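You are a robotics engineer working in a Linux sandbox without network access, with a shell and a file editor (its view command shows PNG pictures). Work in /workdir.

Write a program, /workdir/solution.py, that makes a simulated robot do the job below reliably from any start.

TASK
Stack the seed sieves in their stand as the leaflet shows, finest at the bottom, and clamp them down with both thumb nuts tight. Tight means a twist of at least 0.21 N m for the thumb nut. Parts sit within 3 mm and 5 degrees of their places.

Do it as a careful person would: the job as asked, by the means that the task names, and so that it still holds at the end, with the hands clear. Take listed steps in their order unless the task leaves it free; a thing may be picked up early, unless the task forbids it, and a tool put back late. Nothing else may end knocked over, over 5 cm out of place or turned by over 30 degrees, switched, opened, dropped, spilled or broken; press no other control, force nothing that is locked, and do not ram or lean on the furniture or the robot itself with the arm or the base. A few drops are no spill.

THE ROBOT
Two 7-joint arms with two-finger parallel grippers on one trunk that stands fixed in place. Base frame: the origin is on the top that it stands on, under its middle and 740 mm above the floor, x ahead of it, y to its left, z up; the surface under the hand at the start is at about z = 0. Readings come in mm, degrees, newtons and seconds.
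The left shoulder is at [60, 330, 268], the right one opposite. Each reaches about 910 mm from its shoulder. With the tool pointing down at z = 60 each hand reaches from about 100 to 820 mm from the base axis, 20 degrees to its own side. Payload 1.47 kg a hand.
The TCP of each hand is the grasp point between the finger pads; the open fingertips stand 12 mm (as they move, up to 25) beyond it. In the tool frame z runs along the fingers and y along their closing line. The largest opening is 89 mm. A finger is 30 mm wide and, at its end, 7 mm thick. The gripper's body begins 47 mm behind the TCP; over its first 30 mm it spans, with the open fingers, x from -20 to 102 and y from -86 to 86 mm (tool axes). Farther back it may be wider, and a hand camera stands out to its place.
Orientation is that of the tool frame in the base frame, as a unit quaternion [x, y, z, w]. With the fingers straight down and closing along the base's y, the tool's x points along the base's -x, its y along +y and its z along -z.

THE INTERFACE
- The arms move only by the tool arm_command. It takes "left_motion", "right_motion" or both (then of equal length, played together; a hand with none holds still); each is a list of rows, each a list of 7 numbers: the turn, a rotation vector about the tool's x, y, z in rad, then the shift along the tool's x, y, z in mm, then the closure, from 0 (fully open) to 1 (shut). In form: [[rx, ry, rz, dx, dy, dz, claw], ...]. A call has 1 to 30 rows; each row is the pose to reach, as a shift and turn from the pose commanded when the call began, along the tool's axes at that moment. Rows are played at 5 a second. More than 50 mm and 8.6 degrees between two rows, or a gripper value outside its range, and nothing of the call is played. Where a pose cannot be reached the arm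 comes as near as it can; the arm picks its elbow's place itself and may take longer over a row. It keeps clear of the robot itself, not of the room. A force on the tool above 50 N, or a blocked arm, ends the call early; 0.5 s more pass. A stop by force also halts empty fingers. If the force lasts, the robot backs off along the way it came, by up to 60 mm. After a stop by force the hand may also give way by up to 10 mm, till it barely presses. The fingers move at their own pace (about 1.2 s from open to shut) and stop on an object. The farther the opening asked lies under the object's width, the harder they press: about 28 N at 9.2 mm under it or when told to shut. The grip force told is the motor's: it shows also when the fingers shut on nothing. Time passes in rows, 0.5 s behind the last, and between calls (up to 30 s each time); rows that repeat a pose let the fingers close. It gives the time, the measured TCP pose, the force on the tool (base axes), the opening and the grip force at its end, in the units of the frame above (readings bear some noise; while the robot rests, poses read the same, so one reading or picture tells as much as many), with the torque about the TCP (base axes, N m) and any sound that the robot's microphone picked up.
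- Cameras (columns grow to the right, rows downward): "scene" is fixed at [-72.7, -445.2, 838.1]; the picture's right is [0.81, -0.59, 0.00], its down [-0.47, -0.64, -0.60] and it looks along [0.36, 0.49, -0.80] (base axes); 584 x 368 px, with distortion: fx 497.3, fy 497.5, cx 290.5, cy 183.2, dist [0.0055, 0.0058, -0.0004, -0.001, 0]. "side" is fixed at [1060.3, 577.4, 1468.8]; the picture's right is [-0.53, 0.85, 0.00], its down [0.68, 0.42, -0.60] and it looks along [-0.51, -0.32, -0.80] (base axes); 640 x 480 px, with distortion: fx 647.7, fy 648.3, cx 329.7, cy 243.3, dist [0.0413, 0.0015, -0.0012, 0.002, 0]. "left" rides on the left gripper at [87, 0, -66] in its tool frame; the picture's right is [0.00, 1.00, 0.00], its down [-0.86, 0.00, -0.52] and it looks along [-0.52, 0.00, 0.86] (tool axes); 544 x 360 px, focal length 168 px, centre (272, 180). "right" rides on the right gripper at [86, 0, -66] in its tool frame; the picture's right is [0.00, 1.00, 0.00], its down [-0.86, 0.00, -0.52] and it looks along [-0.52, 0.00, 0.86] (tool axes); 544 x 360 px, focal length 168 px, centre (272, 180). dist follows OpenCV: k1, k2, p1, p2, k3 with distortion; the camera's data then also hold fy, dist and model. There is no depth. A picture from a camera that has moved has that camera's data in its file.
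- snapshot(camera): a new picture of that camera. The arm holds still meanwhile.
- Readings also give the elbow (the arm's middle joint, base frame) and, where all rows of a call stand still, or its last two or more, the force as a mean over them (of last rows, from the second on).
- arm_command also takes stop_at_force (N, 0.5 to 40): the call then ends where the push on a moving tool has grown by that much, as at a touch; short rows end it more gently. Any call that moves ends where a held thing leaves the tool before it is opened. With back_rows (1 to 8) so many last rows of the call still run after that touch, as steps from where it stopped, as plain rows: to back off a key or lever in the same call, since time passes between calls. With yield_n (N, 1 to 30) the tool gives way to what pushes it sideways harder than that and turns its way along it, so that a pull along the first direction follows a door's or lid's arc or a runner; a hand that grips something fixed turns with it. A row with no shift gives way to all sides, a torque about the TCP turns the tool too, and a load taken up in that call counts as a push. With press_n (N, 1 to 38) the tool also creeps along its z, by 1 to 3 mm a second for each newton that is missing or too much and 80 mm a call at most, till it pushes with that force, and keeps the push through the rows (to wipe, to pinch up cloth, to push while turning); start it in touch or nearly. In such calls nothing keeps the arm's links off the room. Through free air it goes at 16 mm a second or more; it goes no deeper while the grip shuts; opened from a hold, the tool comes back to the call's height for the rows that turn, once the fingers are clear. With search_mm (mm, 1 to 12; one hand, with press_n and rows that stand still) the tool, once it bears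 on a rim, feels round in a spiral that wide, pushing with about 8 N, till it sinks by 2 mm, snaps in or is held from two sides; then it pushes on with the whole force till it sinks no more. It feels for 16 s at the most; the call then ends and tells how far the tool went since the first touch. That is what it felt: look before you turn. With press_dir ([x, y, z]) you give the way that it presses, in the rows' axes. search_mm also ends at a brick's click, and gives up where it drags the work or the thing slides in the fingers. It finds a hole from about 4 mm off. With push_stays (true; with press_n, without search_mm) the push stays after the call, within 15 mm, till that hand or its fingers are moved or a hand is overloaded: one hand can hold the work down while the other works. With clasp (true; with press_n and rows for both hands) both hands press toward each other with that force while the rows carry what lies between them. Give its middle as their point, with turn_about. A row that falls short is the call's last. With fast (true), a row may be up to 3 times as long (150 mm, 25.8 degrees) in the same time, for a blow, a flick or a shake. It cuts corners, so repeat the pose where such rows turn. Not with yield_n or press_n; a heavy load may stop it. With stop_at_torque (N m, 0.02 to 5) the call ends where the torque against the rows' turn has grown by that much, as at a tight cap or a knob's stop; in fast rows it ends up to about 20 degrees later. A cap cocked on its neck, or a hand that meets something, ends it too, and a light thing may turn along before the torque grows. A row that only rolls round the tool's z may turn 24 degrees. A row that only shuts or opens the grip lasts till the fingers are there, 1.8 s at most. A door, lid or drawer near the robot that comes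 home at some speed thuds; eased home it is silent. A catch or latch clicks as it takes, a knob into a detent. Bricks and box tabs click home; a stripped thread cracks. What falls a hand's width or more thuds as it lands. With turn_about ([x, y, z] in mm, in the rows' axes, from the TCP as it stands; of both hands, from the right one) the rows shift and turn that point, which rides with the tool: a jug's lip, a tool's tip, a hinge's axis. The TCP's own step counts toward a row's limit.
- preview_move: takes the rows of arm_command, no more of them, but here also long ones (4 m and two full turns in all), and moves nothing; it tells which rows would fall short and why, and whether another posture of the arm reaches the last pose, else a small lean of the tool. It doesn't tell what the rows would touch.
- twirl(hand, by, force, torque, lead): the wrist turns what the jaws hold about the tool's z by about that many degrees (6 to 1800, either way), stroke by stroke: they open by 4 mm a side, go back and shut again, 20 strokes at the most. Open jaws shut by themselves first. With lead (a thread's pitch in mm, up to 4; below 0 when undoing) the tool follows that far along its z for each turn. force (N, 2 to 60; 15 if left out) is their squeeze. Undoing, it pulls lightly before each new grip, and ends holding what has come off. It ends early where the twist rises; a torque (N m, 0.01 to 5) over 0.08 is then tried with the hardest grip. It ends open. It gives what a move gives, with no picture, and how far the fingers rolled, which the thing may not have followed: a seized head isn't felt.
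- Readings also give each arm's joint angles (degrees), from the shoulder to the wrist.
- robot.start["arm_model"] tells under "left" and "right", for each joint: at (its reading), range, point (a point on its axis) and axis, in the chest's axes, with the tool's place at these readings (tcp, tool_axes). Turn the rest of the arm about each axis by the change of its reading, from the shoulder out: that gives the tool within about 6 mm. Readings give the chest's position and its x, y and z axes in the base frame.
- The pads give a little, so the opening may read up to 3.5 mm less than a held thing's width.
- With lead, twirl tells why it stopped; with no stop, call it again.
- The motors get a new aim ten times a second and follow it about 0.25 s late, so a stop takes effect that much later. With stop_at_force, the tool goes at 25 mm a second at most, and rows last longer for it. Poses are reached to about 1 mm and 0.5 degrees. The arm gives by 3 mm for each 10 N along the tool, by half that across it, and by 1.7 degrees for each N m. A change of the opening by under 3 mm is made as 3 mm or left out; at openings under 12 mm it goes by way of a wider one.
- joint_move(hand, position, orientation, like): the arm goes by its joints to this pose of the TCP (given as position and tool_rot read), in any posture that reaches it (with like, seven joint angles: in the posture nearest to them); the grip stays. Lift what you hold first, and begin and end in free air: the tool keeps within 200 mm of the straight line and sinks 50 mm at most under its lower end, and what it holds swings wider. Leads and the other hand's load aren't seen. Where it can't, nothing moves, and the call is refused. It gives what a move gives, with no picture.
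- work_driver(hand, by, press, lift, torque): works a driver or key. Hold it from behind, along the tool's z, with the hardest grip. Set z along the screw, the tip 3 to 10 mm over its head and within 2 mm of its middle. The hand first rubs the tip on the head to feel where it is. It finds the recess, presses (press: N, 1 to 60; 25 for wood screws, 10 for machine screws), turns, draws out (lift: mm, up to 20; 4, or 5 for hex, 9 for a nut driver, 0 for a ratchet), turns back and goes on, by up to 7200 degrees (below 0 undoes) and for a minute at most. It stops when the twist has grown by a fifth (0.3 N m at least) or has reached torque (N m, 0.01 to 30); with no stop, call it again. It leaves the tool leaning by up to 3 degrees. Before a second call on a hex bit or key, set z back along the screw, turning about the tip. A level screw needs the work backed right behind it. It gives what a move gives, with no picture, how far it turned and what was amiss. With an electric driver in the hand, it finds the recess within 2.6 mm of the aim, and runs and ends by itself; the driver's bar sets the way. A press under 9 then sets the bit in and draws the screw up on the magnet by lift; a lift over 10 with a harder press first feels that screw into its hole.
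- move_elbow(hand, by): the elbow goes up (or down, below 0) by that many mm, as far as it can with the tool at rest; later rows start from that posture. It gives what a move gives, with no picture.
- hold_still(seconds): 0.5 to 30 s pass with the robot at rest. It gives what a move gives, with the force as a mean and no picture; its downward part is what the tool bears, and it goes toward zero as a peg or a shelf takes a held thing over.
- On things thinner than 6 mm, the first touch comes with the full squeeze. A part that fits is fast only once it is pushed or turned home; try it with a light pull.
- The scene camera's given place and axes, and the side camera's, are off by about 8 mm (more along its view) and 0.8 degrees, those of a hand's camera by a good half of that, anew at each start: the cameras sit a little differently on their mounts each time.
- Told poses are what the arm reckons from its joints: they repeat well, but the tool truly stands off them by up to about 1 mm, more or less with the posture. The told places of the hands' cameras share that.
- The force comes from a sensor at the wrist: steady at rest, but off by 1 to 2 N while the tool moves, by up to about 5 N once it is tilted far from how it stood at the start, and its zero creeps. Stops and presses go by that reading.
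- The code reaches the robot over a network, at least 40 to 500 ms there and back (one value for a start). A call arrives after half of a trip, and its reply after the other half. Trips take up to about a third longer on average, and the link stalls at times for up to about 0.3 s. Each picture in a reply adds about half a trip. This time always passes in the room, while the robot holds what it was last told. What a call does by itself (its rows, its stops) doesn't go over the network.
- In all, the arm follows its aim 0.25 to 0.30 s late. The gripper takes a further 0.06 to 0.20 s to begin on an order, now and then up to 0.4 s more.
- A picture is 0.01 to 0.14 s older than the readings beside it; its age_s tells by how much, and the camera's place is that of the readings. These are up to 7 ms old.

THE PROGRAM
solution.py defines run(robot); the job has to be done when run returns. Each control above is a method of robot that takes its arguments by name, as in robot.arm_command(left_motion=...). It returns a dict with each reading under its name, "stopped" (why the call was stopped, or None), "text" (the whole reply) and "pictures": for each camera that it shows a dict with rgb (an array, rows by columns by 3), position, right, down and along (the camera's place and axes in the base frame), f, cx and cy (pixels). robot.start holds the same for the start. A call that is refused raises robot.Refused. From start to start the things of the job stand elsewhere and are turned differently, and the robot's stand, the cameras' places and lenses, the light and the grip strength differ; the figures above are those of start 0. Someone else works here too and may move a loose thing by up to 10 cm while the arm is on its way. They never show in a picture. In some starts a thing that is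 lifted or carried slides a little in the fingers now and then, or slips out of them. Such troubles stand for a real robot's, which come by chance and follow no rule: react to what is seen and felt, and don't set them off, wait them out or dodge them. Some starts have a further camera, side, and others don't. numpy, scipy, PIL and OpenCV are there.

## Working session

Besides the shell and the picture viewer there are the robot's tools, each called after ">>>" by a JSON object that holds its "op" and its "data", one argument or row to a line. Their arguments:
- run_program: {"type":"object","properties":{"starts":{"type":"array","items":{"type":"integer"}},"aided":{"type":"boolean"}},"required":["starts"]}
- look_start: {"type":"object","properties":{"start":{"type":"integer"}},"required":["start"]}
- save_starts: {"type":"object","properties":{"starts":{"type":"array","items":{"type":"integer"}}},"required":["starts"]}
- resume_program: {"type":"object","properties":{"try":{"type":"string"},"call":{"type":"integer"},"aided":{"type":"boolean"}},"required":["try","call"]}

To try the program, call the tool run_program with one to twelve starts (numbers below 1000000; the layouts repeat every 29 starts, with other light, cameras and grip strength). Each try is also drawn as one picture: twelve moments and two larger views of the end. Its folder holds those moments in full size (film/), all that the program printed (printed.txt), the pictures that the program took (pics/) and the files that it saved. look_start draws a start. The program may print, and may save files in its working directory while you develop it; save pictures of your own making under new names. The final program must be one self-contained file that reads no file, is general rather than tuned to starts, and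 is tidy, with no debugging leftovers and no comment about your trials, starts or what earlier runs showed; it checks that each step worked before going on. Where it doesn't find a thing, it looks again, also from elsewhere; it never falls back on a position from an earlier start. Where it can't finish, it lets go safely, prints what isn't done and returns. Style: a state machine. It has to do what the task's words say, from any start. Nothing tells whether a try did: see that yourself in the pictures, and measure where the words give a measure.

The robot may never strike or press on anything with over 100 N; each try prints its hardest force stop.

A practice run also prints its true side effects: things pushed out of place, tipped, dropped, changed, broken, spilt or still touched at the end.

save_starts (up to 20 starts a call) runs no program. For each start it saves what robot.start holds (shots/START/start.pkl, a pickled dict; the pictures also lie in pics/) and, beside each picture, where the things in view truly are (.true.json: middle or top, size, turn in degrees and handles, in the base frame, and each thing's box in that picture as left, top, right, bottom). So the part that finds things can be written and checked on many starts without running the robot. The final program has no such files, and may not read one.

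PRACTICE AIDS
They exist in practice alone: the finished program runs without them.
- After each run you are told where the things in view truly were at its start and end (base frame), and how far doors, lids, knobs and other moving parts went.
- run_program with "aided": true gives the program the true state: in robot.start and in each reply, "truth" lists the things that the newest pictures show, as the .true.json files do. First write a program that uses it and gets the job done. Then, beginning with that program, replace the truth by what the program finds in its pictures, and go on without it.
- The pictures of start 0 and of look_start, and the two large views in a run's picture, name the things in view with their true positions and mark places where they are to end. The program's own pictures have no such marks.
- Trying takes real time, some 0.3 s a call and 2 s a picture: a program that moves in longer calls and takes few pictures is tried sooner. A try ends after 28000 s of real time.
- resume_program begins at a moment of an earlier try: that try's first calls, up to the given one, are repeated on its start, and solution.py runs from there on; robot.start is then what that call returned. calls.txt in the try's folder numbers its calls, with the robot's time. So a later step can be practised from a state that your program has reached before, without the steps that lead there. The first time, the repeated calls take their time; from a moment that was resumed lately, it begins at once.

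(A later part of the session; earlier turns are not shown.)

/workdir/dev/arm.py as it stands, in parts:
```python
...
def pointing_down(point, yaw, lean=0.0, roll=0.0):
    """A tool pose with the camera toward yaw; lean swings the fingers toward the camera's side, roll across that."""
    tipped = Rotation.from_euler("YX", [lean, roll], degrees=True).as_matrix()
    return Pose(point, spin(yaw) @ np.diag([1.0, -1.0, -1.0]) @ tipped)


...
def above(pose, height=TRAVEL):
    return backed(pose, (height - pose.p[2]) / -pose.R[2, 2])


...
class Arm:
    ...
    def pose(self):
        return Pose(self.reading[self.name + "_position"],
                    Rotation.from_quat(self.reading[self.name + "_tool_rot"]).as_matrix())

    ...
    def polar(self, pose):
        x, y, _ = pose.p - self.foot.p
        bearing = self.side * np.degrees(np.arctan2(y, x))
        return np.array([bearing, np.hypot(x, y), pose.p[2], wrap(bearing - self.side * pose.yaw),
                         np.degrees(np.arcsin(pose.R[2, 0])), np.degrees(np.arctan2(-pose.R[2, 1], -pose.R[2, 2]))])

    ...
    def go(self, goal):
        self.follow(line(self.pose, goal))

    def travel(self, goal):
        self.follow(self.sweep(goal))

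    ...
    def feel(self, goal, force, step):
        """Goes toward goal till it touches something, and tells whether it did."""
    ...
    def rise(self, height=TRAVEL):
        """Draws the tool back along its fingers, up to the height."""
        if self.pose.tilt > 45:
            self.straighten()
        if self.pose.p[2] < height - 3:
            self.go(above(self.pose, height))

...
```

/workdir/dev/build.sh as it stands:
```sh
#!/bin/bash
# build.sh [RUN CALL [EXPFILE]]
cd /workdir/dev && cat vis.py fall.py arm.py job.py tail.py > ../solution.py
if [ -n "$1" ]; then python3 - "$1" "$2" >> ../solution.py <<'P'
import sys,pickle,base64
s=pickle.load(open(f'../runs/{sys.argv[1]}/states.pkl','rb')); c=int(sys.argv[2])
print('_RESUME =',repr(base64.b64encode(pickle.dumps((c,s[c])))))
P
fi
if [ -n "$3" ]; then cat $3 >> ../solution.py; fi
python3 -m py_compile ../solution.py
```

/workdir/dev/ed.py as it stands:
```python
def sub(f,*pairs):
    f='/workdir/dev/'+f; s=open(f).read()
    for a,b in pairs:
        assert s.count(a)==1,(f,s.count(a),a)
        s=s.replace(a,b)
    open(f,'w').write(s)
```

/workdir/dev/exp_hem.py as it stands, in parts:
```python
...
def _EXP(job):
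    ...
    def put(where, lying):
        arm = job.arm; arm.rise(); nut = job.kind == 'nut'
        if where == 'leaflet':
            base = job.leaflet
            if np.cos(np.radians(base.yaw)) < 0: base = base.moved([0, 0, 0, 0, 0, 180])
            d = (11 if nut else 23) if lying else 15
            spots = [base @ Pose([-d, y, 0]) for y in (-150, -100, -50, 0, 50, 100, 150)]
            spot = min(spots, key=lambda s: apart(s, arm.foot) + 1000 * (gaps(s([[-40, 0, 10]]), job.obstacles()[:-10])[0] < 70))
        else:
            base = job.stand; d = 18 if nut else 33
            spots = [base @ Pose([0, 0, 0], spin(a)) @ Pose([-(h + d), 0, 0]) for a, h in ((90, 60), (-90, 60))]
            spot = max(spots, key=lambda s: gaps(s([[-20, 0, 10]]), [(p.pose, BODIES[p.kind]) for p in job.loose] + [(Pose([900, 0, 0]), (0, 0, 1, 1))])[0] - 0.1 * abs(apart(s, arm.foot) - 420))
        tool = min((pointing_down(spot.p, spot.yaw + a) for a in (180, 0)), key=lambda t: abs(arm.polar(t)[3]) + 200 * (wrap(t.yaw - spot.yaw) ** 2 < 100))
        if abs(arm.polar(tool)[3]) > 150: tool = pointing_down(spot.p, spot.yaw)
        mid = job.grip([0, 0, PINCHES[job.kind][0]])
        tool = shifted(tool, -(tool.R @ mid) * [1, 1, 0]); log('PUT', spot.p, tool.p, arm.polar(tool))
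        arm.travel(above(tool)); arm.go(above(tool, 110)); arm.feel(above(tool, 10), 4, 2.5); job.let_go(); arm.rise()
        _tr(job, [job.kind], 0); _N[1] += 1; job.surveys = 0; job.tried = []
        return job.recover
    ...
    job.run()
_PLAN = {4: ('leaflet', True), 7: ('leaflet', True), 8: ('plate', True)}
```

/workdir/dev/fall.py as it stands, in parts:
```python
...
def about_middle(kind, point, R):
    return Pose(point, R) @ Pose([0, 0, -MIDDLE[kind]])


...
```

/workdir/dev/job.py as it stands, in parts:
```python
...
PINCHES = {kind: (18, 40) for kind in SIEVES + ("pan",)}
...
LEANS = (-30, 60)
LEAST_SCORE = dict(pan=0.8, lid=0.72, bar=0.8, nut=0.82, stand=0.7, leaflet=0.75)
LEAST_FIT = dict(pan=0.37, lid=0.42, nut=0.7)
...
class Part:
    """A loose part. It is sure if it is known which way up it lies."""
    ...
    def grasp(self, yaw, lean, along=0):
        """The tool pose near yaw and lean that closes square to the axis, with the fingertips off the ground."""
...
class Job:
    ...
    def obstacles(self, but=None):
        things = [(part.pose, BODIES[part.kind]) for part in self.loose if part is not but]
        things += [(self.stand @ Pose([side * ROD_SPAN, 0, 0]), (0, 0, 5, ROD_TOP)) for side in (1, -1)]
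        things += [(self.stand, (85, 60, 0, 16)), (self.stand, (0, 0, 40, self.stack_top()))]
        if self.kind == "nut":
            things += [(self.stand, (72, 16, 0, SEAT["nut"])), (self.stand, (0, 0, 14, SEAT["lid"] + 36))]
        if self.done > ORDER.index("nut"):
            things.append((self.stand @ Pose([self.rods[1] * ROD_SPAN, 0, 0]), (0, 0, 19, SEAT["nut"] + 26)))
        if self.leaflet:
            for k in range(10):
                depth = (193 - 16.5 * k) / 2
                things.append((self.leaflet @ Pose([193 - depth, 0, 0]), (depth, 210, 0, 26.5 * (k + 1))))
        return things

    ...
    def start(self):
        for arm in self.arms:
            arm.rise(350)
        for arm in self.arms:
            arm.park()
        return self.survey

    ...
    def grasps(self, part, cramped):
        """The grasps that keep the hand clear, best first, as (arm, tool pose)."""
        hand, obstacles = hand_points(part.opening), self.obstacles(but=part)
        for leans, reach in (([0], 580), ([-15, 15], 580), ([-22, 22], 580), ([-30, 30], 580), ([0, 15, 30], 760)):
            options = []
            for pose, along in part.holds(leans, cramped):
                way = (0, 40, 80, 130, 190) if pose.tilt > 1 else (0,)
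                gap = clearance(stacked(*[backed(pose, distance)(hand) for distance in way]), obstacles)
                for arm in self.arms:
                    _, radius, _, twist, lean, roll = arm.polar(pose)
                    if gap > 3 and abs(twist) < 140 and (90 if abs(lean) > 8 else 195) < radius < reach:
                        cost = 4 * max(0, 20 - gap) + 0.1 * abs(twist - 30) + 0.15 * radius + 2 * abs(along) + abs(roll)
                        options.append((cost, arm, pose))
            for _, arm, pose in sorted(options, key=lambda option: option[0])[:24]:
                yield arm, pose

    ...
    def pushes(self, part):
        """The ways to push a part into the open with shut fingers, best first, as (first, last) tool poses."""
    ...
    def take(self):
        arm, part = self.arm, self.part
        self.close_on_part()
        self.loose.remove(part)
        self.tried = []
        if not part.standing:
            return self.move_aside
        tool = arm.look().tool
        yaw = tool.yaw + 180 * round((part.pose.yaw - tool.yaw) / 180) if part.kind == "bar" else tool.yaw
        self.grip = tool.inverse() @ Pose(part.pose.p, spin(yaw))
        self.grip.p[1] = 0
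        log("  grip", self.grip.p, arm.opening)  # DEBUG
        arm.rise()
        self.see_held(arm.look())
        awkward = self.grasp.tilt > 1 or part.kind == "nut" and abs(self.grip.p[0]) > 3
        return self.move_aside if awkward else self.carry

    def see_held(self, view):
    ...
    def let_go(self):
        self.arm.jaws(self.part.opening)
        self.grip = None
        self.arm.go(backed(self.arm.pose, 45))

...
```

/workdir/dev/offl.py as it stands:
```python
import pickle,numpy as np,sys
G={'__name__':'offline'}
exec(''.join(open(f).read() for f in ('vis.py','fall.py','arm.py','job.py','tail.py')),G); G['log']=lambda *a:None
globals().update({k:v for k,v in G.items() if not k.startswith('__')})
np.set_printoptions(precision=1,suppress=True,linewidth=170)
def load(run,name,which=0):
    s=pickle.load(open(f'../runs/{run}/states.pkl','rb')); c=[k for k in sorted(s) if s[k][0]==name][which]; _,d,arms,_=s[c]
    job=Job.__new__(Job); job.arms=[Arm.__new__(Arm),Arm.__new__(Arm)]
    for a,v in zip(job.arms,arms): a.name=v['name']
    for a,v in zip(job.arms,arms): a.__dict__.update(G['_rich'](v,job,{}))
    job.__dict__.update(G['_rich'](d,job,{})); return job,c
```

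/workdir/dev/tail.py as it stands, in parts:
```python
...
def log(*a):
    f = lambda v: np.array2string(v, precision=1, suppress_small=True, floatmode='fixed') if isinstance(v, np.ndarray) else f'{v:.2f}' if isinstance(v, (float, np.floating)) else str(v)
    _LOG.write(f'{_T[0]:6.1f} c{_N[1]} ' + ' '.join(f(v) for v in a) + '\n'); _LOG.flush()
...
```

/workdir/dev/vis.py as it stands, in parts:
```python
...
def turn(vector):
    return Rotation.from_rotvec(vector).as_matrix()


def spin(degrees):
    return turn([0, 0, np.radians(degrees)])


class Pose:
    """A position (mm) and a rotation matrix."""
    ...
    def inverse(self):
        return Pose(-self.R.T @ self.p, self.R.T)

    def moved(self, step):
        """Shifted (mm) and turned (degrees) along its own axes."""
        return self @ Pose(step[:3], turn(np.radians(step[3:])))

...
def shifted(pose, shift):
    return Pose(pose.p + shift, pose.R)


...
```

```bash
cd /workdir/dev && cp job.py old/job_v3a.py && python3 - <<'E'
from ed import sub
sub('job.py',
('''        if self.leaflet:
            for k in range(10):
                depth = (193 - 16.5 * k) / 2
                things.append((self.leaflet @ Pose([193 - depth, 0, 0]), (depth, 210, 0, 26.5 * (k + 1))))
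''','''        if self.leaflet:
            things.append((self.leaflet.moved([82.5, 0, 132.5, 0, -58.1, 0]), (156, 210, 0, 0)))
'''),
('''        for leans, reach in (([0], 580), ([-15, 15], 580), ([-22, 22], 580), ([-30, 30], 580), ([0, 15, 30], 760)):
''','''        for leans, reach in GRASP_TIERS:
'''),
('''LEAST_SCORE = dict(''','''# The leans to try in turn for a grasp, each with the farthest reach from the arm's base.
GRASP_TIERS = [([0], 580)] + [([-lean, lean], 580) for lean in (15, 22, 30, 8)] + [([0, 15, 30, 45], 760)]
LEAST_SCORE = dict('''),
('''        awkward = self.grasp.tilt > 1 or part.kind == "nut" and abs(self.grip.p[0]) > 3
        return self.move_aside if awkward else self.carry
''','''        part.sure = part.kind != "nut" or abs(self.grip.p[0]) < 3
        return self.carry if part.sure and self.grasp.tilt < 1 else self.move_aside
'''))
E
sed -i 's/obstacles()\[:-10\]/obstacles()[:-1]/' exp_hem.py
cat > t7.py <<'E'
from offl import *
import time
job,c=load('047_start68','choose',-1)
job.loose=[]
print(job.leaflet.p, job.leaflet.yaw, job.kind)
def count(part):
    for cramped in (False,True):
        g=list(job.grasps(part,cramped))
        if g:
            a,p=g[0]; return f"c{int(cramped)} n{len(g)} {a.name[0]} {a.polar(p)[[1,3,4]].round()}"
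    return 'NONE pushes %d'%len(job.pushes(part))
for y in (-150,0,150):
  for d,axis in ((9.5,90),(12,75),(15,45),(13,0),(13,180)):
    mid=job.leaflet([-d,y,15.2])
    R=spin(job.leaflet.yaw+axis)@turn([0,np.pi/2,0])
    part=Part('nut',about_middle('nut',mid,R),True); t=time.time()
    print(y,d,axis,count(part),round(time.time()-t,1))
E
python3 t7.py
```

```text
[596.9 -92.1   0. ] -8.993249880994957 nut
-150 9.5 90 c1 n37 r [497. -20.  15.] 1.1
-150 12 75 c1 n51 r [500. 139.   0.] 1.1
-150 15 45 c1 n76 r [496. 139.   0.] 1.1
-150 13 0 c0 n18 r [504. -20.  15.] 0.0
-150 13 180 c0 n12 r [504. -20.  22.] 0.0
0 9.5 90 c1 n34 r [570. 135.   0.] 1.1
0 12 75 c1 n59 r [567. 135.   0.] 1.1
0 15 45 c1 n85 r [564. 135.   0.] 1.1
0 13 0 c0 n14 r [572. -34.  15.] 0.0
0 13 180 c0 n8 r [572. -34.  22.] 0.0
150 9.5 90 c1 n24 l [602. -17.  30.] 1.1
150 12 75 c1 n24 l [599. -17.  30.] 1.1
150 15 45 c1 n24 l [595. -17.  30.] 1.1
150 13 0 c0 n14 l [600. -18.  45.] 0.0
150 13 180 c0 n8 l [602. -18.  45.] 0.0
```

```bash
cd /workdir/dev && python3 - <<'E'
from ed import sub
sub('job.py',
('''GRASP_TIERS = [([0], 580)] + [([-lean, lean], 580) for lean in (15, 22, 30, 8)] + [([0, 15, 30, 45], 760)]
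''','''GRASP_TIERS = [([0], 580), ([-15, 15], 580), ([-22, 22], 580), ([-30, 30], 580), ([-8, 8], 580),
               ([0, 15, 30], 760), ([45], 760)]
'''))
sub('exp_hem.py',
('''        mid = job.grip([0, 0, PINCHES[job.kind][0]])
        tool = shifted(tool, -(tool.R @ mid) * [1, 1, 0]); log('PUT', spot.p, tool.p, arm.polar(tool))
        arm.travel(above(tool)); arm.go(above(tool, 110)); arm.feel(above(tool, 10), 4, 2.5); job.let_go(); arm.rise()
''','''        if where == 'leaflet': tool = pointing_down(spot.p, spot.yaw, 32)
        mid = job.grip([0, 0, PINCHES[job.kind][0]])
        tool = shifted(tool, -(tool.R @ mid) * [1, 1, 0]); log('PUT', spot.p, tool.p, arm.polar(tool))
        up = lambda z: shifted(tool, [0, 0, z])
        arm.travel(above(up(75))); arm.go(up(75)); arm.feel(up(10), 4, 2.5); log('DOWN', arm.pose.p); job.let_go(); arm.rise()
'''),
('''_PLAN = {4: ('leaflet', True), 7: ('leaflet', True), 8: ('plate', True)}''','''_PLAN = {7: ('leaflet', True), 8: ('plate', True)}'''))
E
./build.sh "" "" exp_hem.py
```

```text
(no output)
```

>>> {"op": "run_program", "data": {
  "starts": [65,68,69,72],
  "aided": true
}}

```text
start 65: the program ran to its end; ended at 1591 s after 775 calls; force stops 0; side effects: none; picture: runs/049_start65/film.png
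truly, at the start (base frame, mm): catch pan middle [248.0, -401.0, 18.0], turned 104.0 degrees; blue seed sieve middle [350.0, 265.0, 18.0], turned 90.0 degrees; green seed sieve middle [454.0, -202.0, 18.0], turned 104.0 degrees; yellow seed sieve middle [396.0, 120.0, 18.0], turned 138.0 degrees; red seed sieve middle [340.0, -216.0, 18.0], turned 87.0 degrees; sieve lid middle [260.0, 107.0, 18.0], turned 101.0 degrees; clamp bar middle [183.0, -117.0, 7.0], turned 85.0 degrees; thumb nut middle [308.0, -306.0, 12.0], turned 105.0 degrees; thumb nut middle [424.0, 216.0, 12.0], turned 85.0 degrees; seed sieve leaflet middle [625.0, -148.0, 133.0], turned -93.0 degrees; sieve stand middle [370.0, -50.0, 100.0], turned -90.0 degrees
truly, at the end (base frame, mm): catch pan middle [370.0, -50.0, 34.0], turned 150.0 degrees; blue seed sieve middle [371.0, -50.0, 64.0], turned 75.0 degrees; green seed sieve middle [370.0, -49.0, 94.0], turned 108.0 degrees; yellow seed sieve middle [370.0, -49.0, 124.0], turned 141.0 degrees; red seed sieve middle [370.0, -48.0, 154.0], turned 90.0 degrees; sieve lid middle [370.0, -48.0, 183.0], turned 121.0 degrees; clamp bar middle [370.0, -50.0, 183.0], turned 90.0 degrees; thumb nut middle [370.0, -107.0, 202.0], turned 118.0 degrees; thumb nut middle [370.0, 7.0, 202.0], turned -90.0 degrees
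* nut leaflet True
move_aside (nut): stopped in row 1 (left hand): the arm was blocked (hand on something outside); the commanded pose is now the measured one
* nut plate True
move_aside (nut): the right arm fell short
move_aside (nut): the right arm fell short
The sieves are stacked and both nuts are tight.
END 9 1591

start 68: the program ran to its end; ended at 2013 s after 963 calls; force stops 0; side effects: none; picture: runs/049_start68/film.png
truly, at the start (base frame, mm): catch pan middle [470.0, -423.0, 18.0], turned -128.0 degrees; blue seed sieve middle [216.0, 193.0, 18.0], turned -15.0 degrees; green seed sieve middle [357.0, -258.0, 18.0], turned -8.0 degrees; yellow seed sieve middle [470.0, 110.0, 18.0], turned -71.0 degrees; red seed sieve middle [134.0, -141.0, 18.0], turned -90.0 degrees; sieve lid middle [137.0, 73.0, 18.0], turned -114.0 degrees; clamp bar middle [502.0, -178.0, 7.0], turned 90.0 degrees; thumb nut middle [232.0, -238.0, 12.0], turned -41.0 degrees; thumb nut middle [397.0, 276.0, 12.0], turned 15.0 degrees; sieve stand middle [370.0, -50.0, 100.0], turned -90.0 degrees; seed sieve leaflet middle [688.0, -103.0, 133.0], turned -98.0 degrees
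truly, at the end (base frame, mm): catch pan middle [370.0, -49.0, 34.0], turned -89.0 degrees; blue seed sieve middle [370.0, -49.0, 64.0], turned -2.0 degrees; green seed sieve middle [371.0, -50.0, 94.0], turned 8.0 degrees; yellow seed sieve middle [371.0, -49.0, 124.0], turned -70.0 degrees; red seed sieve middle [371.0, -49.0, 154.0], turned -129.0 degrees; sieve lid middle [371.0, -49.0, 183.0], turned -71.0 degrees; clamp bar middle [370.0, -49.0, 183.0], turned 90.0 degrees; thumb nut middle [370.0, -107.0, 202.0], turned -89.0 degrees; thumb nut middle [370.0, 7.0, 202.0], turned -59.0 degrees
* nut leaflet True
* nut plate True
move_aside (nut): the right arm fell short
move_aside (nut): the right arm fell short
The sieves are stacked and both nuts are tight.
END 9 2012

start 69: the program ran to its end; ended at 2206 s after 1154 calls; force stops 0; side effects: sieve nut1 on the floor; picture: runs/049_start69/film.png
truly, at the start (base frame, mm): catch pan middle [434.0, -341.0, 18.0], turned -47.0 degrees; blue seed sieve middle [316.0, 223.0, 18.0], turned -98.0 degrees; green seed sieve middle [440.0, -210.0, 18.0], turned -129.0 degrees; yellow seed sieve middle [436.0, 156.0, 18.0], turned 158.0 degrees; red seed sieve middle [293.0, -211.0, 18.0], turned -129.0 degrees; sieve lid middle [116.0, -141.0, 18.0], turned -97.0 degrees; clamp bar middle [169.0, 135.0, 7.0], turned 174.0 degrees; thumb nut middle [71.0, -224.0, 12.0], turned 114.0 degrees; thumb nut middle [484.0, 343.0, 12.0], turned 9.0 degrees; seed sieve leaflet middle [647.0, -112.0, 133.0], turned -82.0 degrees; sieve stand middle [320.0, 0.0, 100.0], turned -90.0 degrees
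truly, at the end (base frame, mm): catch pan middle [320.0, 0.0, 34.0], turned -19.0 degrees; blue seed sieve middle [321.0, 0.0, 64.0], turned -102.0 degrees; green seed sieve middle [320.0, 0.0, 94.0], turned -119.0 degrees; yellow seed sieve middle [321.0, 0.0, 124.0], turned 160.0 degrees; red seed sieve middle [321.0, 1.0, 154.0], turned -131.0 degrees; sieve lid middle [321.0, 1.0, 183.0], turned -142.0 degrees; clamp bar middle [320.0, 0.0, 183.0], turned 90.0 degrees; thumb nut middle [71.0, -224.0, 12.0], turned 114.0 degrees
* nut leaflet True
move_aside (nut): stopped in row 9 (left hand): the held thing left the tool; the commanded pose is now the measured one
Not done: nut, nut, tightening the nuts.
END 7 2206

start 72: the program ran to its end; ended at 2920 s after 1595 calls; force stops 0; side effects: none; picture: runs/049_start72/film.png
truly, at the start (base frame, mm): catch pan middle [400.0, -376.0, 18.0], turned 24.0 degrees; blue seed sieve middle [298.0, 296.0, 18.0], turned 173.0 degrees; green seed sieve middle [440.0, -254.0, 18.0], turned -72.0 degrees; yellow seed sieve middle [411.0, 115.0, 18.0], turned 85.0 degrees; red seed sieve middle [219.0, -244.0, 18.0], turned -111.0 degrees; sieve lid middle [191.0, 111.0, 18.0], turned -90.0 degrees; clamp bar middle [204.0, -80.0, 7.0], turned -174.0 degrees; thumb nut middle [264.0, -365.0, 12.0], turned -87.0 degrees; thumb nut middle [498.0, 252.0, 12.0], turned 67.0 degrees; sieve stand middle [370.0, -100.0, 100.0], turned -90.0 degrees; seed sieve leaflet middle [649.0, -118.0, 133.0], turned -100.0 degrees
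truly, at the end (base frame, mm): catch pan middle [371.0, -100.0, 34.0], turned 58.0 degrees; blue seed sieve middle [371.0, -100.0, 64.0], turned 150.0 degrees; green seed sieve middle [370.0, -100.0, 94.0], turned -62.0 degrees; yellow seed sieve middle [370.0, -100.0, 124.0], turned 87.0 degrees; red seed sieve middle [370.0, -100.0, 154.0], turned -98.0 degrees; sieve lid middle [370.0, -100.0, 183.0], turned -58.0 degrees; clamp bar middle [370.0, -100.0, 183.0], turned -90.0 degrees; thumb nut middle [517.0, -249.0, 16.0], turned -10.0 degrees; thumb nut middle [370.0, -43.0, 202.0], turned -18.0 degrees
* nut leaflet True
nudge (nut): there is no room to grasp the part
nudge (nut): there is no room to grasp the part
nudge (nut): there is no room to grasp the part
Not done: nut, tightening the nuts.
END 8 2920
```

```bash
cd /workdir/runs; show(){ n=$(grep -n "MISHAP nut" $1/log.txt | head -1 | cut -d: -f1); tail -n +$n $1/log.txt | grep -v "snap [0-9]*" | grep -v -e "  found" -e "  held" -e "  seen" -e "  stand" -e "spots" | cut -c1-200 | head -$2; }; echo 65; show 049_start65 75
```

```text
65
 400.5 c231 MISHAP nut leaflet True
 400.5 c231 == move_aside nut
 403.1 c233   set down -0.17 -30 -20 375 45 31.20
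 423.3 c240   set down 59.99 None -20 375 45 31.20
 441.8 c246 == survey nut
 464.8 c257 == choose nut
 471.6 c259 == inspect nut
 498.3 c275   lying [426.6 170.6  14.9] [-42.0  90.7   2.8] 0.96 [95.8 37.5]
 498.3 c275 == choose nut
 504.0 c278   grasp nut left [-22.9 387.6  34.2 -42.9   0.0  -0.0]
 504.0 c278 == approach nut
 516.1 c285 == take nut
 518.6 c286 == move_aside nut
 521.0 c287 PUT [ 517.3 -195.3    0.0] [ 503.5 -194.6    0.0] [-49.8 687.0   0.0 -46.7  32.0  -0.0]
 532.5 c290    ! arm_command the left wrist leant on something, up to 41 N | hardest press of base, trunk or arm so far: 39 N
 534.1 c291    ! arm_command the left wrist leant on something, up to 58 N | hardest press of base, trunk or arm so far: 58 N | stopped in row 1 (left hand): the arm was blocked (hand on something out
 534.1 c291   TROUBLE stopped in row 1 (left hand): the arm was blocked (hand on something outside); the commanded pose is now the measured one
 534.1 c291 == recover nut
 536.0 c292    ! arm_command hardest press of base, trunk or arm so far: 58 N
 536.0 c292 == move_aside nut
 538.6 c293    ! arm_command the left wrist leant on something, up to 4 N | hardest press of base, trunk or arm so far: 58 N
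 542.4 c295    ! arm_command hardest press of base, trunk or arm so far: 58 N
 542.4 c295   set down 0 None -28 350 -45 22.80
 544.7 c296    ! arm_command hardest press of base, trunk or arm so far: 58 N
 550.4 c297    ! arm_command hardest press of base, trunk or arm so far: 58 N
 552.2 c298    ! arm_command hardest press of base, trunk or arm so far: 58 N
 554.3 c299    ! arm_command hardest press of base, trunk or arm so far: 58 N
 556.0 c300    ! arm_command hardest press of base, trunk or arm so far: 58 N
 558.2 c301    ! arm_command hardest press of base, trunk or arm so far: 58 N
 558.2 c301 == survey nut
 563.6 c302    ! arm_command hardest press of base, trunk or arm so far: 58 N
 566.8 c304    ! arm_command hardest press of base, trunk or arm so far: 58 N
 568.8 c306    ! arm_command hardest press of base, trunk or arm so far: 58 N
 572.3 c307    ! joint_move hardest press of base, trunk or arm so far: 58 N
 577.9 c308    ! arm_command hardest press of base, trunk or arm so far: 58 N
 579.0 c309    ! arm_command hardest press of base, trunk or arm so far: 58 N
 582.2 c311    ! arm_command hardest press of base, trunk or arm so far: 58 N
 582.2 c312 == choose nut
 585.1 c313    ! arm_command hardest press of base, trunk or arm so far: 58 N
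 588.8 c314    ! joint_move hardest press of base, trunk or arm so far: 58 N
 588.8 c314 == inspect nut
 593.6 c317    ! arm_command hardest press of base, trunk or arm so far: 58 N
 595.7 c318    ! arm_command hardest press of base, trunk or arm so far: 58 N
 598.3 c320    ! arm_command hardest press of base, trunk or arm so far: 58 N
 602.2 c322    ! arm_command hardest press of base, trunk or arm so far: 58 N
 604.3 c323    ! arm_command hardest press of base, trunk or arm so far: 58 N
 606.8 c325    ! arm_command hardest press of base, trunk or arm so far: 58 N
 610.9 c327    ! arm_command hardest press of base, trunk or arm so far: 58 N
 612.9 c328    ! arm_command hardest press of base, trunk or arm so far: 58 N
 615.5 c330    ! arm_command hardest press of base, trunk or arm so far: 58 N
 615.5 c330   lying [377.5 156.1  14.5] [-33.0  94.4   2.7] 0.89 [75.0 41.7]
 615.5 c330 == choose nut
 618.0 c331    ! arm_command hardest press of base, trunk or arm so far: 58 N
 621.1 c332    ! joint_move hardest press of base, trunk or arm so far: 58 N
 621.1 c333   grasp nut left [-27.2 351.7  30.9  43.6   0.0   0.0]
 621.1 c333 == approach nut
 625.5 c334    ! arm_command hardest press of base, trunk or arm so far: 58 N
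 628.4 c336    ! arm_command hardest press of base, trunk or arm so far: 58 N
 630.3 c338    ! arm_command hardest press of base, trunk or arm so far: 58 N
 632.1 c339    ! arm_command hardest press of base, trunk or arm so far: 58 N
 634.0 c340    ! arm_command hardest press of base, trunk or arm so far: 58 N
 638.1 c341    ! arm_command hardest press of base, trunk or arm so far: 58 N
 638.1 c342 == take nut
 640.6 c343    ! arm_command hardest press of base, trunk or arm so far: 58 N
 640.6 c343 == move_aside nut
 643.1 c344    ! arm_command hardest press of base, trunk or arm so far: 58 N
 647.3 c347    ! arm_command hardest press of base, trunk or arm so far: 58 N
 647.3 c347   set down 1.53 60 -28 350 130 30.80
 649.6 c348    ! arm_command hardest press of base, trunk or arm so far: 58 N
 655.3 c349    ! arm_command hardest press of base, trunk or arm so far: 58 N
 657.4 c350    ! arm_command hardest press of base, trunk or arm so far: 58 N
 659.2 c351    ! arm_command hardest press of base, trunk or arm so far: 58 N
 663.3 c352    ! arm_command hardest press of base, trunk or arm so far: 58 N
 665.5 c353    ! arm_command hardest press of base, trunk or arm so far: 58 N
 667.2 c354    ! arm_command hardest press of base, trunk or arm so far: 58 N
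```

```bash
cd /workdir/runs; show(){ n=$(grep -n "MISHAP nut" $1/log.txt | head -1 | cut -d: -f1); tail -n +$n $1/log.txt | grep -v "snap [0-9]*" | grep -v -e "  found" -e "  held" -e "  seen" -e "  stand" -e "spots" | cut -c1-200 | head -$2; }; echo 69; show 049_start69 32; echo 72; show 049_start72 75
```

```text
69
 452.0 c258 MISHAP nut leaflet True
 452.0 c258 == move_aside nut
 454.4 c260   set down -0.09 -30 4 425 45 31.20
 474.4 c267   set down 60.00 None 4 425 45 31.20
 492.8 c273 == survey nut
 515.8 c284 == choose nut
 522.4 c286 == inspect nut
 558.5 c306   lying [508.5 336.6  14.4] [-73.3  68.0   1.1] 0.91 [100.0  37.5]
 558.5 c306 == choose nut
 564.5 c309   grasp nut left [  1.4 437.0  33.6 -48.6   0.0  -0.0]
 564.5 c309 == approach nut
 575.9 c316 == take nut
 578.4 c317 == move_aside nut
 580.9 c318 PUT [522.2  19.0   0.0] [508.3  17.6   0.0] [-34.9 546.4   0.0 -42.6  32.0  -0.0]
 583.2 c319    ! arm_command heard: thud | stopped in row 9 (left hand): the held thing left the tool; the commanded pose is now the measured one
 583.2 c319   TROUBLE stopped in row 9 (left hand): the held thing left the tool; the commanded pose is now the measured one
 583.2 c319 == recover nut
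 586.7 c321    ! arm_command heard: thud, thud
 589.0 c322 == survey nut
 677.4 c362 == choose nut
 684.5 c364 == inspect nut
 718.8 c385   lying [382.9  59.4  46.4] [-100.0   -1.8   -2.3] 0.36 [0.0 0.0]
 718.8 c385 == choose nut
 724.6 c387 == inspect nut
 743.0 c400   lying [351.3  18.1 169.1] [  1.8   0.2 100.0] 0.34 [50.0  8.3]
 743.0 c400 == choose nut
 752.5 c402 == inspect nut
 787.4 c423   lying [369.4 -71.1  -6.2] [  0.2  -0.3 100.0] 0.35 [ 0.0 50.0]
 787.4 c423 == choose nut
 793.3 c425 == inspect nut
 816.6 c441   lying [275.8  61.3   6.0] [ 1.0 79.4 60.8] 0.47 [50.0  2.1]
 816.6 c441 == choose nut
72
 398.1 c253 MISHAP nut leaflet True
 398.1 c253 == move_aside nut
 400.4 c255   set down 0.06 -30 12 300 45 30.70
 419.1 c262   set down 59.64 None 12 300 45 30.70
 436.6 c268 == survey nut
 457.9 c279 == choose nut
 464.2 c281 == inspect nut
 497.5 c301   lying [ 381.7 -375.0   14.5] [-85.5 -51.9   1.0] 0.93 [79.2  0.0]
 497.5 c301 == choose nut
 503.1 c304   grasp nut right [  8.6 312.9  33.6 -51.4   0.0  -0.0]
 503.1 c304 == approach nut
 514.8 c312 == take nut
 517.3 c313 == move_aside nut
 519.6 c314 PUT [ 517.3 -250.6    0.0] [ 503.9 -247.6    0.0] [-10.5 451.5   0.0 -20.5  32.0  -0.0]
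 529.5 c317 DOWN [ 504.1 -248.0   29.2]
 535.4 c320       T b nut [517.0, -249.0, 16.0] y-10.0 t90 [-4.0, 36.0] | b nut [498.0, 252.0, 12.0] y67.0 t0 [0.0, 23.0]
 535.4 c321 == recover nut
 541.3 c324 == survey nut
 624.8 c364 == choose nut
 630.6 c366 == inspect nut
 663.7 c387   lying [ 518.9 -238.8   14.9] [-13.6 -99.1  -1.1] 0.68 [58.3  0.0]
 663.7 c387 == choose nut
 669.4 c389 == inspect nut
 694.3 c406   lying [400.5 -76.4 184.2] [ -0.2   1.0 100.0] 0.34 [50.0  8.3]
 694.3 c406 == choose nut
 705.5 c408 == inspect nut
 727.4 c422   lying [43.2 39.3 27.3] [ -0.3   0.2 100.0] 0.31 [50.0  0.0]
 727.4 c422 == choose nut
 732.0 c424 == inspect nut
 754.0 c440   lying [419.4 -31.2  -4.9] [ -1.5  -0.7 100.0] 0.44 [50.0  0.0]
 754.0 c440 == choose nut
 759.5 c442 == inspect nut
 759.5 c442 == survey nut
 842.3 c482 == choose nut
 848.5 c484 == inspect nut
 881.2 c505   lying [ 518.6 -238.6   14.8] [-12.5 -99.2  -1.5] 0.70 [54.2  0.0]
 881.2 c505 == choose nut
 887.1 c507 == inspect nut
 912.0 c524   lying [380.2 -74.7 199.4] [100.0   1.2  -0.8] 0.34 [ 0.0 54.2]
 912.0 c524 == choose nut
 923.5 c526 == inspect nut
 945.9 c542   lying [419.0 -29.4  -3.9] [-4.2 -0.2 99.9] 0.37 [50.0  0.0]
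 945.9 c542 == choose nut
 951.5 c544 == inspect nut
 982.5 c565   lying [ 416.8 -173.0   -7.7] [  0.7  -0.2 100.0] 0.41 [ 0.0 50.0]
 982.5 c565 == choose nut
 988.3 c567 == inspect nut
 988.3 c567 == survey nut
1071.6 c607 == choose nut
1077.6 c609 == inspect nut
1110.4 c630   lying [ 516.6 -251.5   -2.0] [ 3.6  1.0 99.9] 0.72 [ 6.2 50.0]
1110.4 c630 == choose nut
1116.3 c633   grasp nut left [-10.2 445.2  30.0  31.8   0.0  -0.0]
1116.3 c633 == approach nut
1128.0 c640 == take nut
1130.2 c642   grip [-0.3  0.0 30.1] 31.20
1132.8 c644 == carry nut
1145.5 c650 == seat nut
1151.1 c654   seat nut True [ -0.0   0.3 197.1] [-1.9, -0.6, 0.3]
1155.6 c656   pull True [-0.1 -0.1  0.0]
1156.9 c657 == run_down nut
1314.8 c724   nut [  0.0   0.1 190.4] 0.95
1314.8 c724 == choose nut
1319.1 c726 == nudge nut
1319.1 c726   TROUBLE there is no room to grasp the part
1319.1 c726 == recover nut
1325.9 c729 == survey nut
1408.3 c769 == choose nut
1414.1 c771 == inspect nut
1446.8 c792   lying [ 518.5 -238.8   14.6] [-11.2 -99.4   0.2] 0.68 [41.7  0.0]
1446.8 c792 == choose nut
1452.7 c794 == inspect nut
1477.4 c811   lying [365.7 -35.3 197.1] [ 45.2 -63.7  62.5] 0.47 [50.0 16.7]
1477.4 c811 == choose nut
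1488.2 c813 == inspect nut
```

```bash
cd /workdir/dev && cat > t8.py <<'E'
from offl import *
import pickle
job,c=load('049_start72','nudge',0)
print(c, job.leaflet.p, job.leaflet.yaw, job.kind, [(p.kind,p.pose.p,p.standing) for p in job.loose], job.leaflet.inverse()(job.part.pose.p))
for cr in (False,True):
    g=list(job.grasps(job.part,cr)); print(cr,len(g))
    for a,p in g[:5]: print(a.name,a.polar(p))
s=pickle.load(open('../shots/0/start.pkl','rb')) if 1 else None
m=s['arm_model']['left']
print(m.keys() if isinstance(m,dict) else type(m))
print(m)
E
python3 t8.py; grep -n "found leaflet" ../runs/049_start72/log.txt | cut -c1-100 | head -14; cat nutcheck.py
```

```text
18:  74.9 c37   found leaflet [ 554.3 -109.8    0.0] -10.06 0.94 0.81
247: 457.9 c279   found leaflet [ 554.1 -104.8    0.0] -9.97 0.92 0.67
276: 565.7 c336   found leaflet [ 554.8 -105.3    0.0] -9.90 0.91 0.65
285: 592.8 c350   found leaflet [549.6 -97.9   0.0] -11.78 0.97 0.32
286: 592.8 c350   found leaflet [ 554.4 -110.8    0.0] -9.94 0.90 0.44
295: 624.8 c364   found leaflet [549.6 -94.9   0.0] -11.97 0.95 0.39
331: 783.1 c454   found leaflet [ 554.0 -104.7    0.0] -10.31 0.91 0.62
340: 810.3 c468   found leaflet [549.3 -97.8   0.0] -11.75 0.97 0.32
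341: 810.3 c468   found leaflet [ 554.7 -109.8    0.0] -10.04 0.90 0.40
350: 842.3 c482   found leaflet [549.4 -94.8   0.0] -11.97 0.95 0.38
388:1012.1 c579   found leaflet [ 554.5 -104.9    0.0] -10.25 0.91 0.65
397:1039.3 c593   found leaflet [549.0 -98.3   0.0] -11.65 0.97 0.32
398:1039.3 c593   found leaflet [ 554.3 -112.0    0.0] -9.93 0.90 0.42
407:1071.6 c607   found leaflet [549.4 -95.0   0.0] -11.95 0.95 0.38
import sys,re,pickle,glob,types
from multiprocessing import Pool
src=''.join(open(f).read() for f in ('vis.py','fall.py'))
import tv, vis
exec(open('fall.py').read(), vis.__dict__)
from vis import *
from tv import snap, mounts_of, state
def cases():
    for f in sorted(glob.glob('../runs/0[234]*/log.txt')):
        run=f.split('/')[2]
        if int(run[:3])<25: continue
        L=open(f).read().split('\n')
        for i,l in enumerate(L):
            if '== inspect nut' in l:
                j=i+1; sn=[]
                while j<len(L) and 'snap' in L[j]: sn.append(L[j]); j+=1
                ly=re.search(r'lying \[(.*?)\]',L[j]) if j<len(L) else None
                if not ly or not sn: continue
                ns=[int(re.search(r'snap (\d+)',s)[1]) for s in sn]
                r=pickle.load(open(glob.glob(f'../runs/{run}/snap_{ns[-1]:03d}*')[0],'rb'))
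                p=np.array(ly[1].split(),float); T=[t for t in r.get('truth') or [] if 'nut' in t['name']]
                if not T: continue
                t=min(T,key=lambda t:np.linalg.norm(p-t['centre']))
                if np.linalg.norm(p-t['centre'])<28: yield run,ns,t['centre'],t['tilt'],int(re.search(r' c(\d+)',l)[1])
def one(c):
    run,ns,centre,tilt,call=c
    if run.startswith('025'):
        import fd; M=fd.mounts(run)[0]
    else: M=mounts_of(run,call)
    views=[snap(run,n,M) for n in ns]
    across=np.arange(-20,21,4); base=np.array([centre[0]+3,centre[1]-2,max(0,centre[2]-15) if centre[2]>40 else 0])
    points=base+list(product(across,across,15+np.arange(-15,36,5))); points=points[points[:,2]>3]
    out=[]
    keep=dict(LYING['nut'])
    for roll in ROLLS:
        LYING['nut']={k:(roll,) for k in keep}
        pose,score=fit_lying(views,'nut',points); out.append(f"{score-0.1*(pose.tilt<30):.2f}/{np.degrees(np.arccos(pose.R[2,2])):3.0f}")
    LYING['nut']=keep
    pose,score=fit_lying(views,'nut',points)
    return f"{run} t{tilt:3d} z{centre[2]:3.0f} | {'  '.join(out)} | {score:.2f} {np.degrees(np.arccos(pose.R[2,2])):3.0f} d{np.linalg.norm(pose([0,0,11.5])-centre):.1f}"
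ROLLS=(0,52,90,180)
if __name__=='__main__':
    C=list(cases())
    import fd
    C+=[(c[0],[c[3]+k for k in range(4)],list(c[2]['centre']),int(c[2]['tilt']),0) for c in fd.CASES if c[1]=='nut']
    with Pool(8) as p:
        for s in p.map(one,C): print(s)Traceback (most recent call last):
  File "/workdir/dev/t8.py", line 3, in <module>
    job,c=load('049_start72','nudge',0)
          ~~~~^^^^^^^^^^^^^^^^^^^^^^^^^
  File "/workdir/dev/offl.py", line 7, in load
    s=pickle.load(open(f'../runs/{run}/states.pkl','rb')); c=[k for k in sorted(s) if s[k][0]==name][which]; _,d,arms,_=s[c]
                                                             ~~~~~~~~~~~~~~~~~~~~~~~~~~~~~~~~~~~~~~~^^^^^^^
IndexError: list index out of range
```

```bash
cd /workdir/dev && cat > t9.py <<'E'
import glob,re,pickle,numpy as np
for f in sorted(glob.glob('../runs/0[34]*/log.txt')):
    L=open(f).read()
    if '== start' not in L: continue
    first=L.split('== choose')[0]
    fs=re.findall(r'found leaflet \[(.*?)\] (\S+) (\S+) (\S+)',first)
    T=None
    for s in sorted(glob.glob(f.replace('log.txt','snap_00*'))):
        T=T or next((t for t in pickle.load(open(s,'rb')).get('truth') or [] if 'leaflet' in t['name']),None)
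    ok=[x for x in fs if float(x[3])>0.35]
    if not ok: print(f.split('/')[2],'NONE',fs); continue
    p,yaw,sc,ag=ok[0]; p=np.array(p.split(),float); yaw=float(yaw)
    d=''
    if T:
        a=np.radians(T['yaw']+90); R=np.array([[np.cos(a),np.sin(a)],[-np.sin(a),np.cos(a)]]); d=(R@(np.array(T['centre'][:2])-p[:2])).round(1),round(yaw-T['yaw']-90,1)
    print(f.split('/')[2],ag,d, len(ok))
E
python3 t9.py | cut -c1-150
```

```text
030_start29 0.57  1
030_start30 0.65  1
030_start31 0.62  1
030_start32 0.75  1
030_start33 0.68  1
030_start34 0.87  1
030_start35 0.64  1
030_start36 0.73  1
030_start37 0.62  1
030_start38 0.66  1
030_start39 0.70  1
030_start40 0.60  1
038_start41 0.71  1
038_start42 0.61  1
038_start43 0.87  1
038_start44 0.74  1
038_start45 0.68  1
038_start46 0.74  1
038_start47 0.70  1
038_start48 0.76  1
038_start49 0.62  1
038_start50 0.64  1
038_start51 0.63  1
038_start52 0.69  1
044_start69 0.72 (array([94.2, -3.6]), 0.3) 1
047_start65 0.69 (array([95.3, -4.7]), 0.3) 1
047_start68 0.76 (array([94.4, -5.9]), -0.4) 1
047_start72 0.85 (array([94.8,  7.8]), -0.1) 1
049_start65 0.71 (array([95.3, -5.1]), 0.3) 1
049_start68 0.78 (array([94.5, -6.1]), -0.5) 1
049_start69 0.60 (array([93.9, -4.2]), 0.2) 1
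049_start72 0.81 (array([94.7,  8.4]), -0.1) 1
```

```bash
cd /workdir/dev && python3 - <<'E'
import pickle,glob,numpy as np
np.set_printoptions(precision=2,suppress=True)
s=pickle.load(open(glob.glob('../shots/*/start.pkl')[0],'rb'))
m=s['arm_model']['left']
print(m.keys())
for j in m['joints']: print(j)
print(m['tcp'], m['tool_axes'])
E
```

```text
dict_keys(['at', 'range', 'point', 'axis', 'slides', 'tcp', 'tool_axes'])Traceback (most recent call last):
  File "<stdin>", line 6, in <module>
KeyError: 'joints'
```

```bash
cd /workdir/dev && python3 - <<'E'
import pickle,glob,numpy as np
np.set_printoptions(precision=2,suppress=True)
s=pickle.load(open(glob.glob('../shots/*/start.pkl')[0],'rb'))
m=s['arm_model']['left']
A=np.array(m['tool_axes']); t=np.array(m['tcp'])
print(t,A)
for a,r,p,x in zip(m['at'],m['range'],m['point'],m['axis']): print(a,r,np.array(p),np.array(x), 'tool frame', A@(np.array(p)-t))
print(s['left_elbow'], s['chest position'])
E
grep -l "leant on" ../runs/*/log.txt
```

```text
[453.2  94.8   2.9] [[-1. -0.  0.]
 [-0.  1.  0.]
 [-0.  0. -1.]]
28.42 [-175.0, 175.0] [ 60. 330.   0.] [ 0.  0. -1.] tool frame [393.15 235.28   3.03]
-3.59 [-116.0, 118.0] [ 60. 330.   0.] [0.48 0.88 0.  ] tool frame [393.15 235.28   3.03]
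2.41 [-175.0, 175.0] [ 43.9 338.7 292.5] [ 0.06 -0.03 -1.  ] tool frame [ 409.28  244.1  -289.46]
113.87 [-3.0, 181.0] [ 88.9 311.9 295.7] [0.51 0.86 0.  ] tool frame [ 364.29  217.29 -292.68]
0.14 [-175.0, 175.0] [387.9 133.6 249.7] [-0.81  0.48  0.35] tool frame [  65.32   38.91 -246.78]
69.73 [-95.0, 178.0] [387.9 133.6 249.7] [0.51 0.86 0.  ] tool frame [  65.32   38.91 -246.78]
-149.21 [-175.0, 175.0] [453.2  94.7 152.7] [ 0. -0.  1.] tool frame [   0.01   -0.04 -149.8 ]
[89.0, 312.1, 564.0] [-0.1, 0.1, 267.9]
../runs/049_start65/log.txt
```

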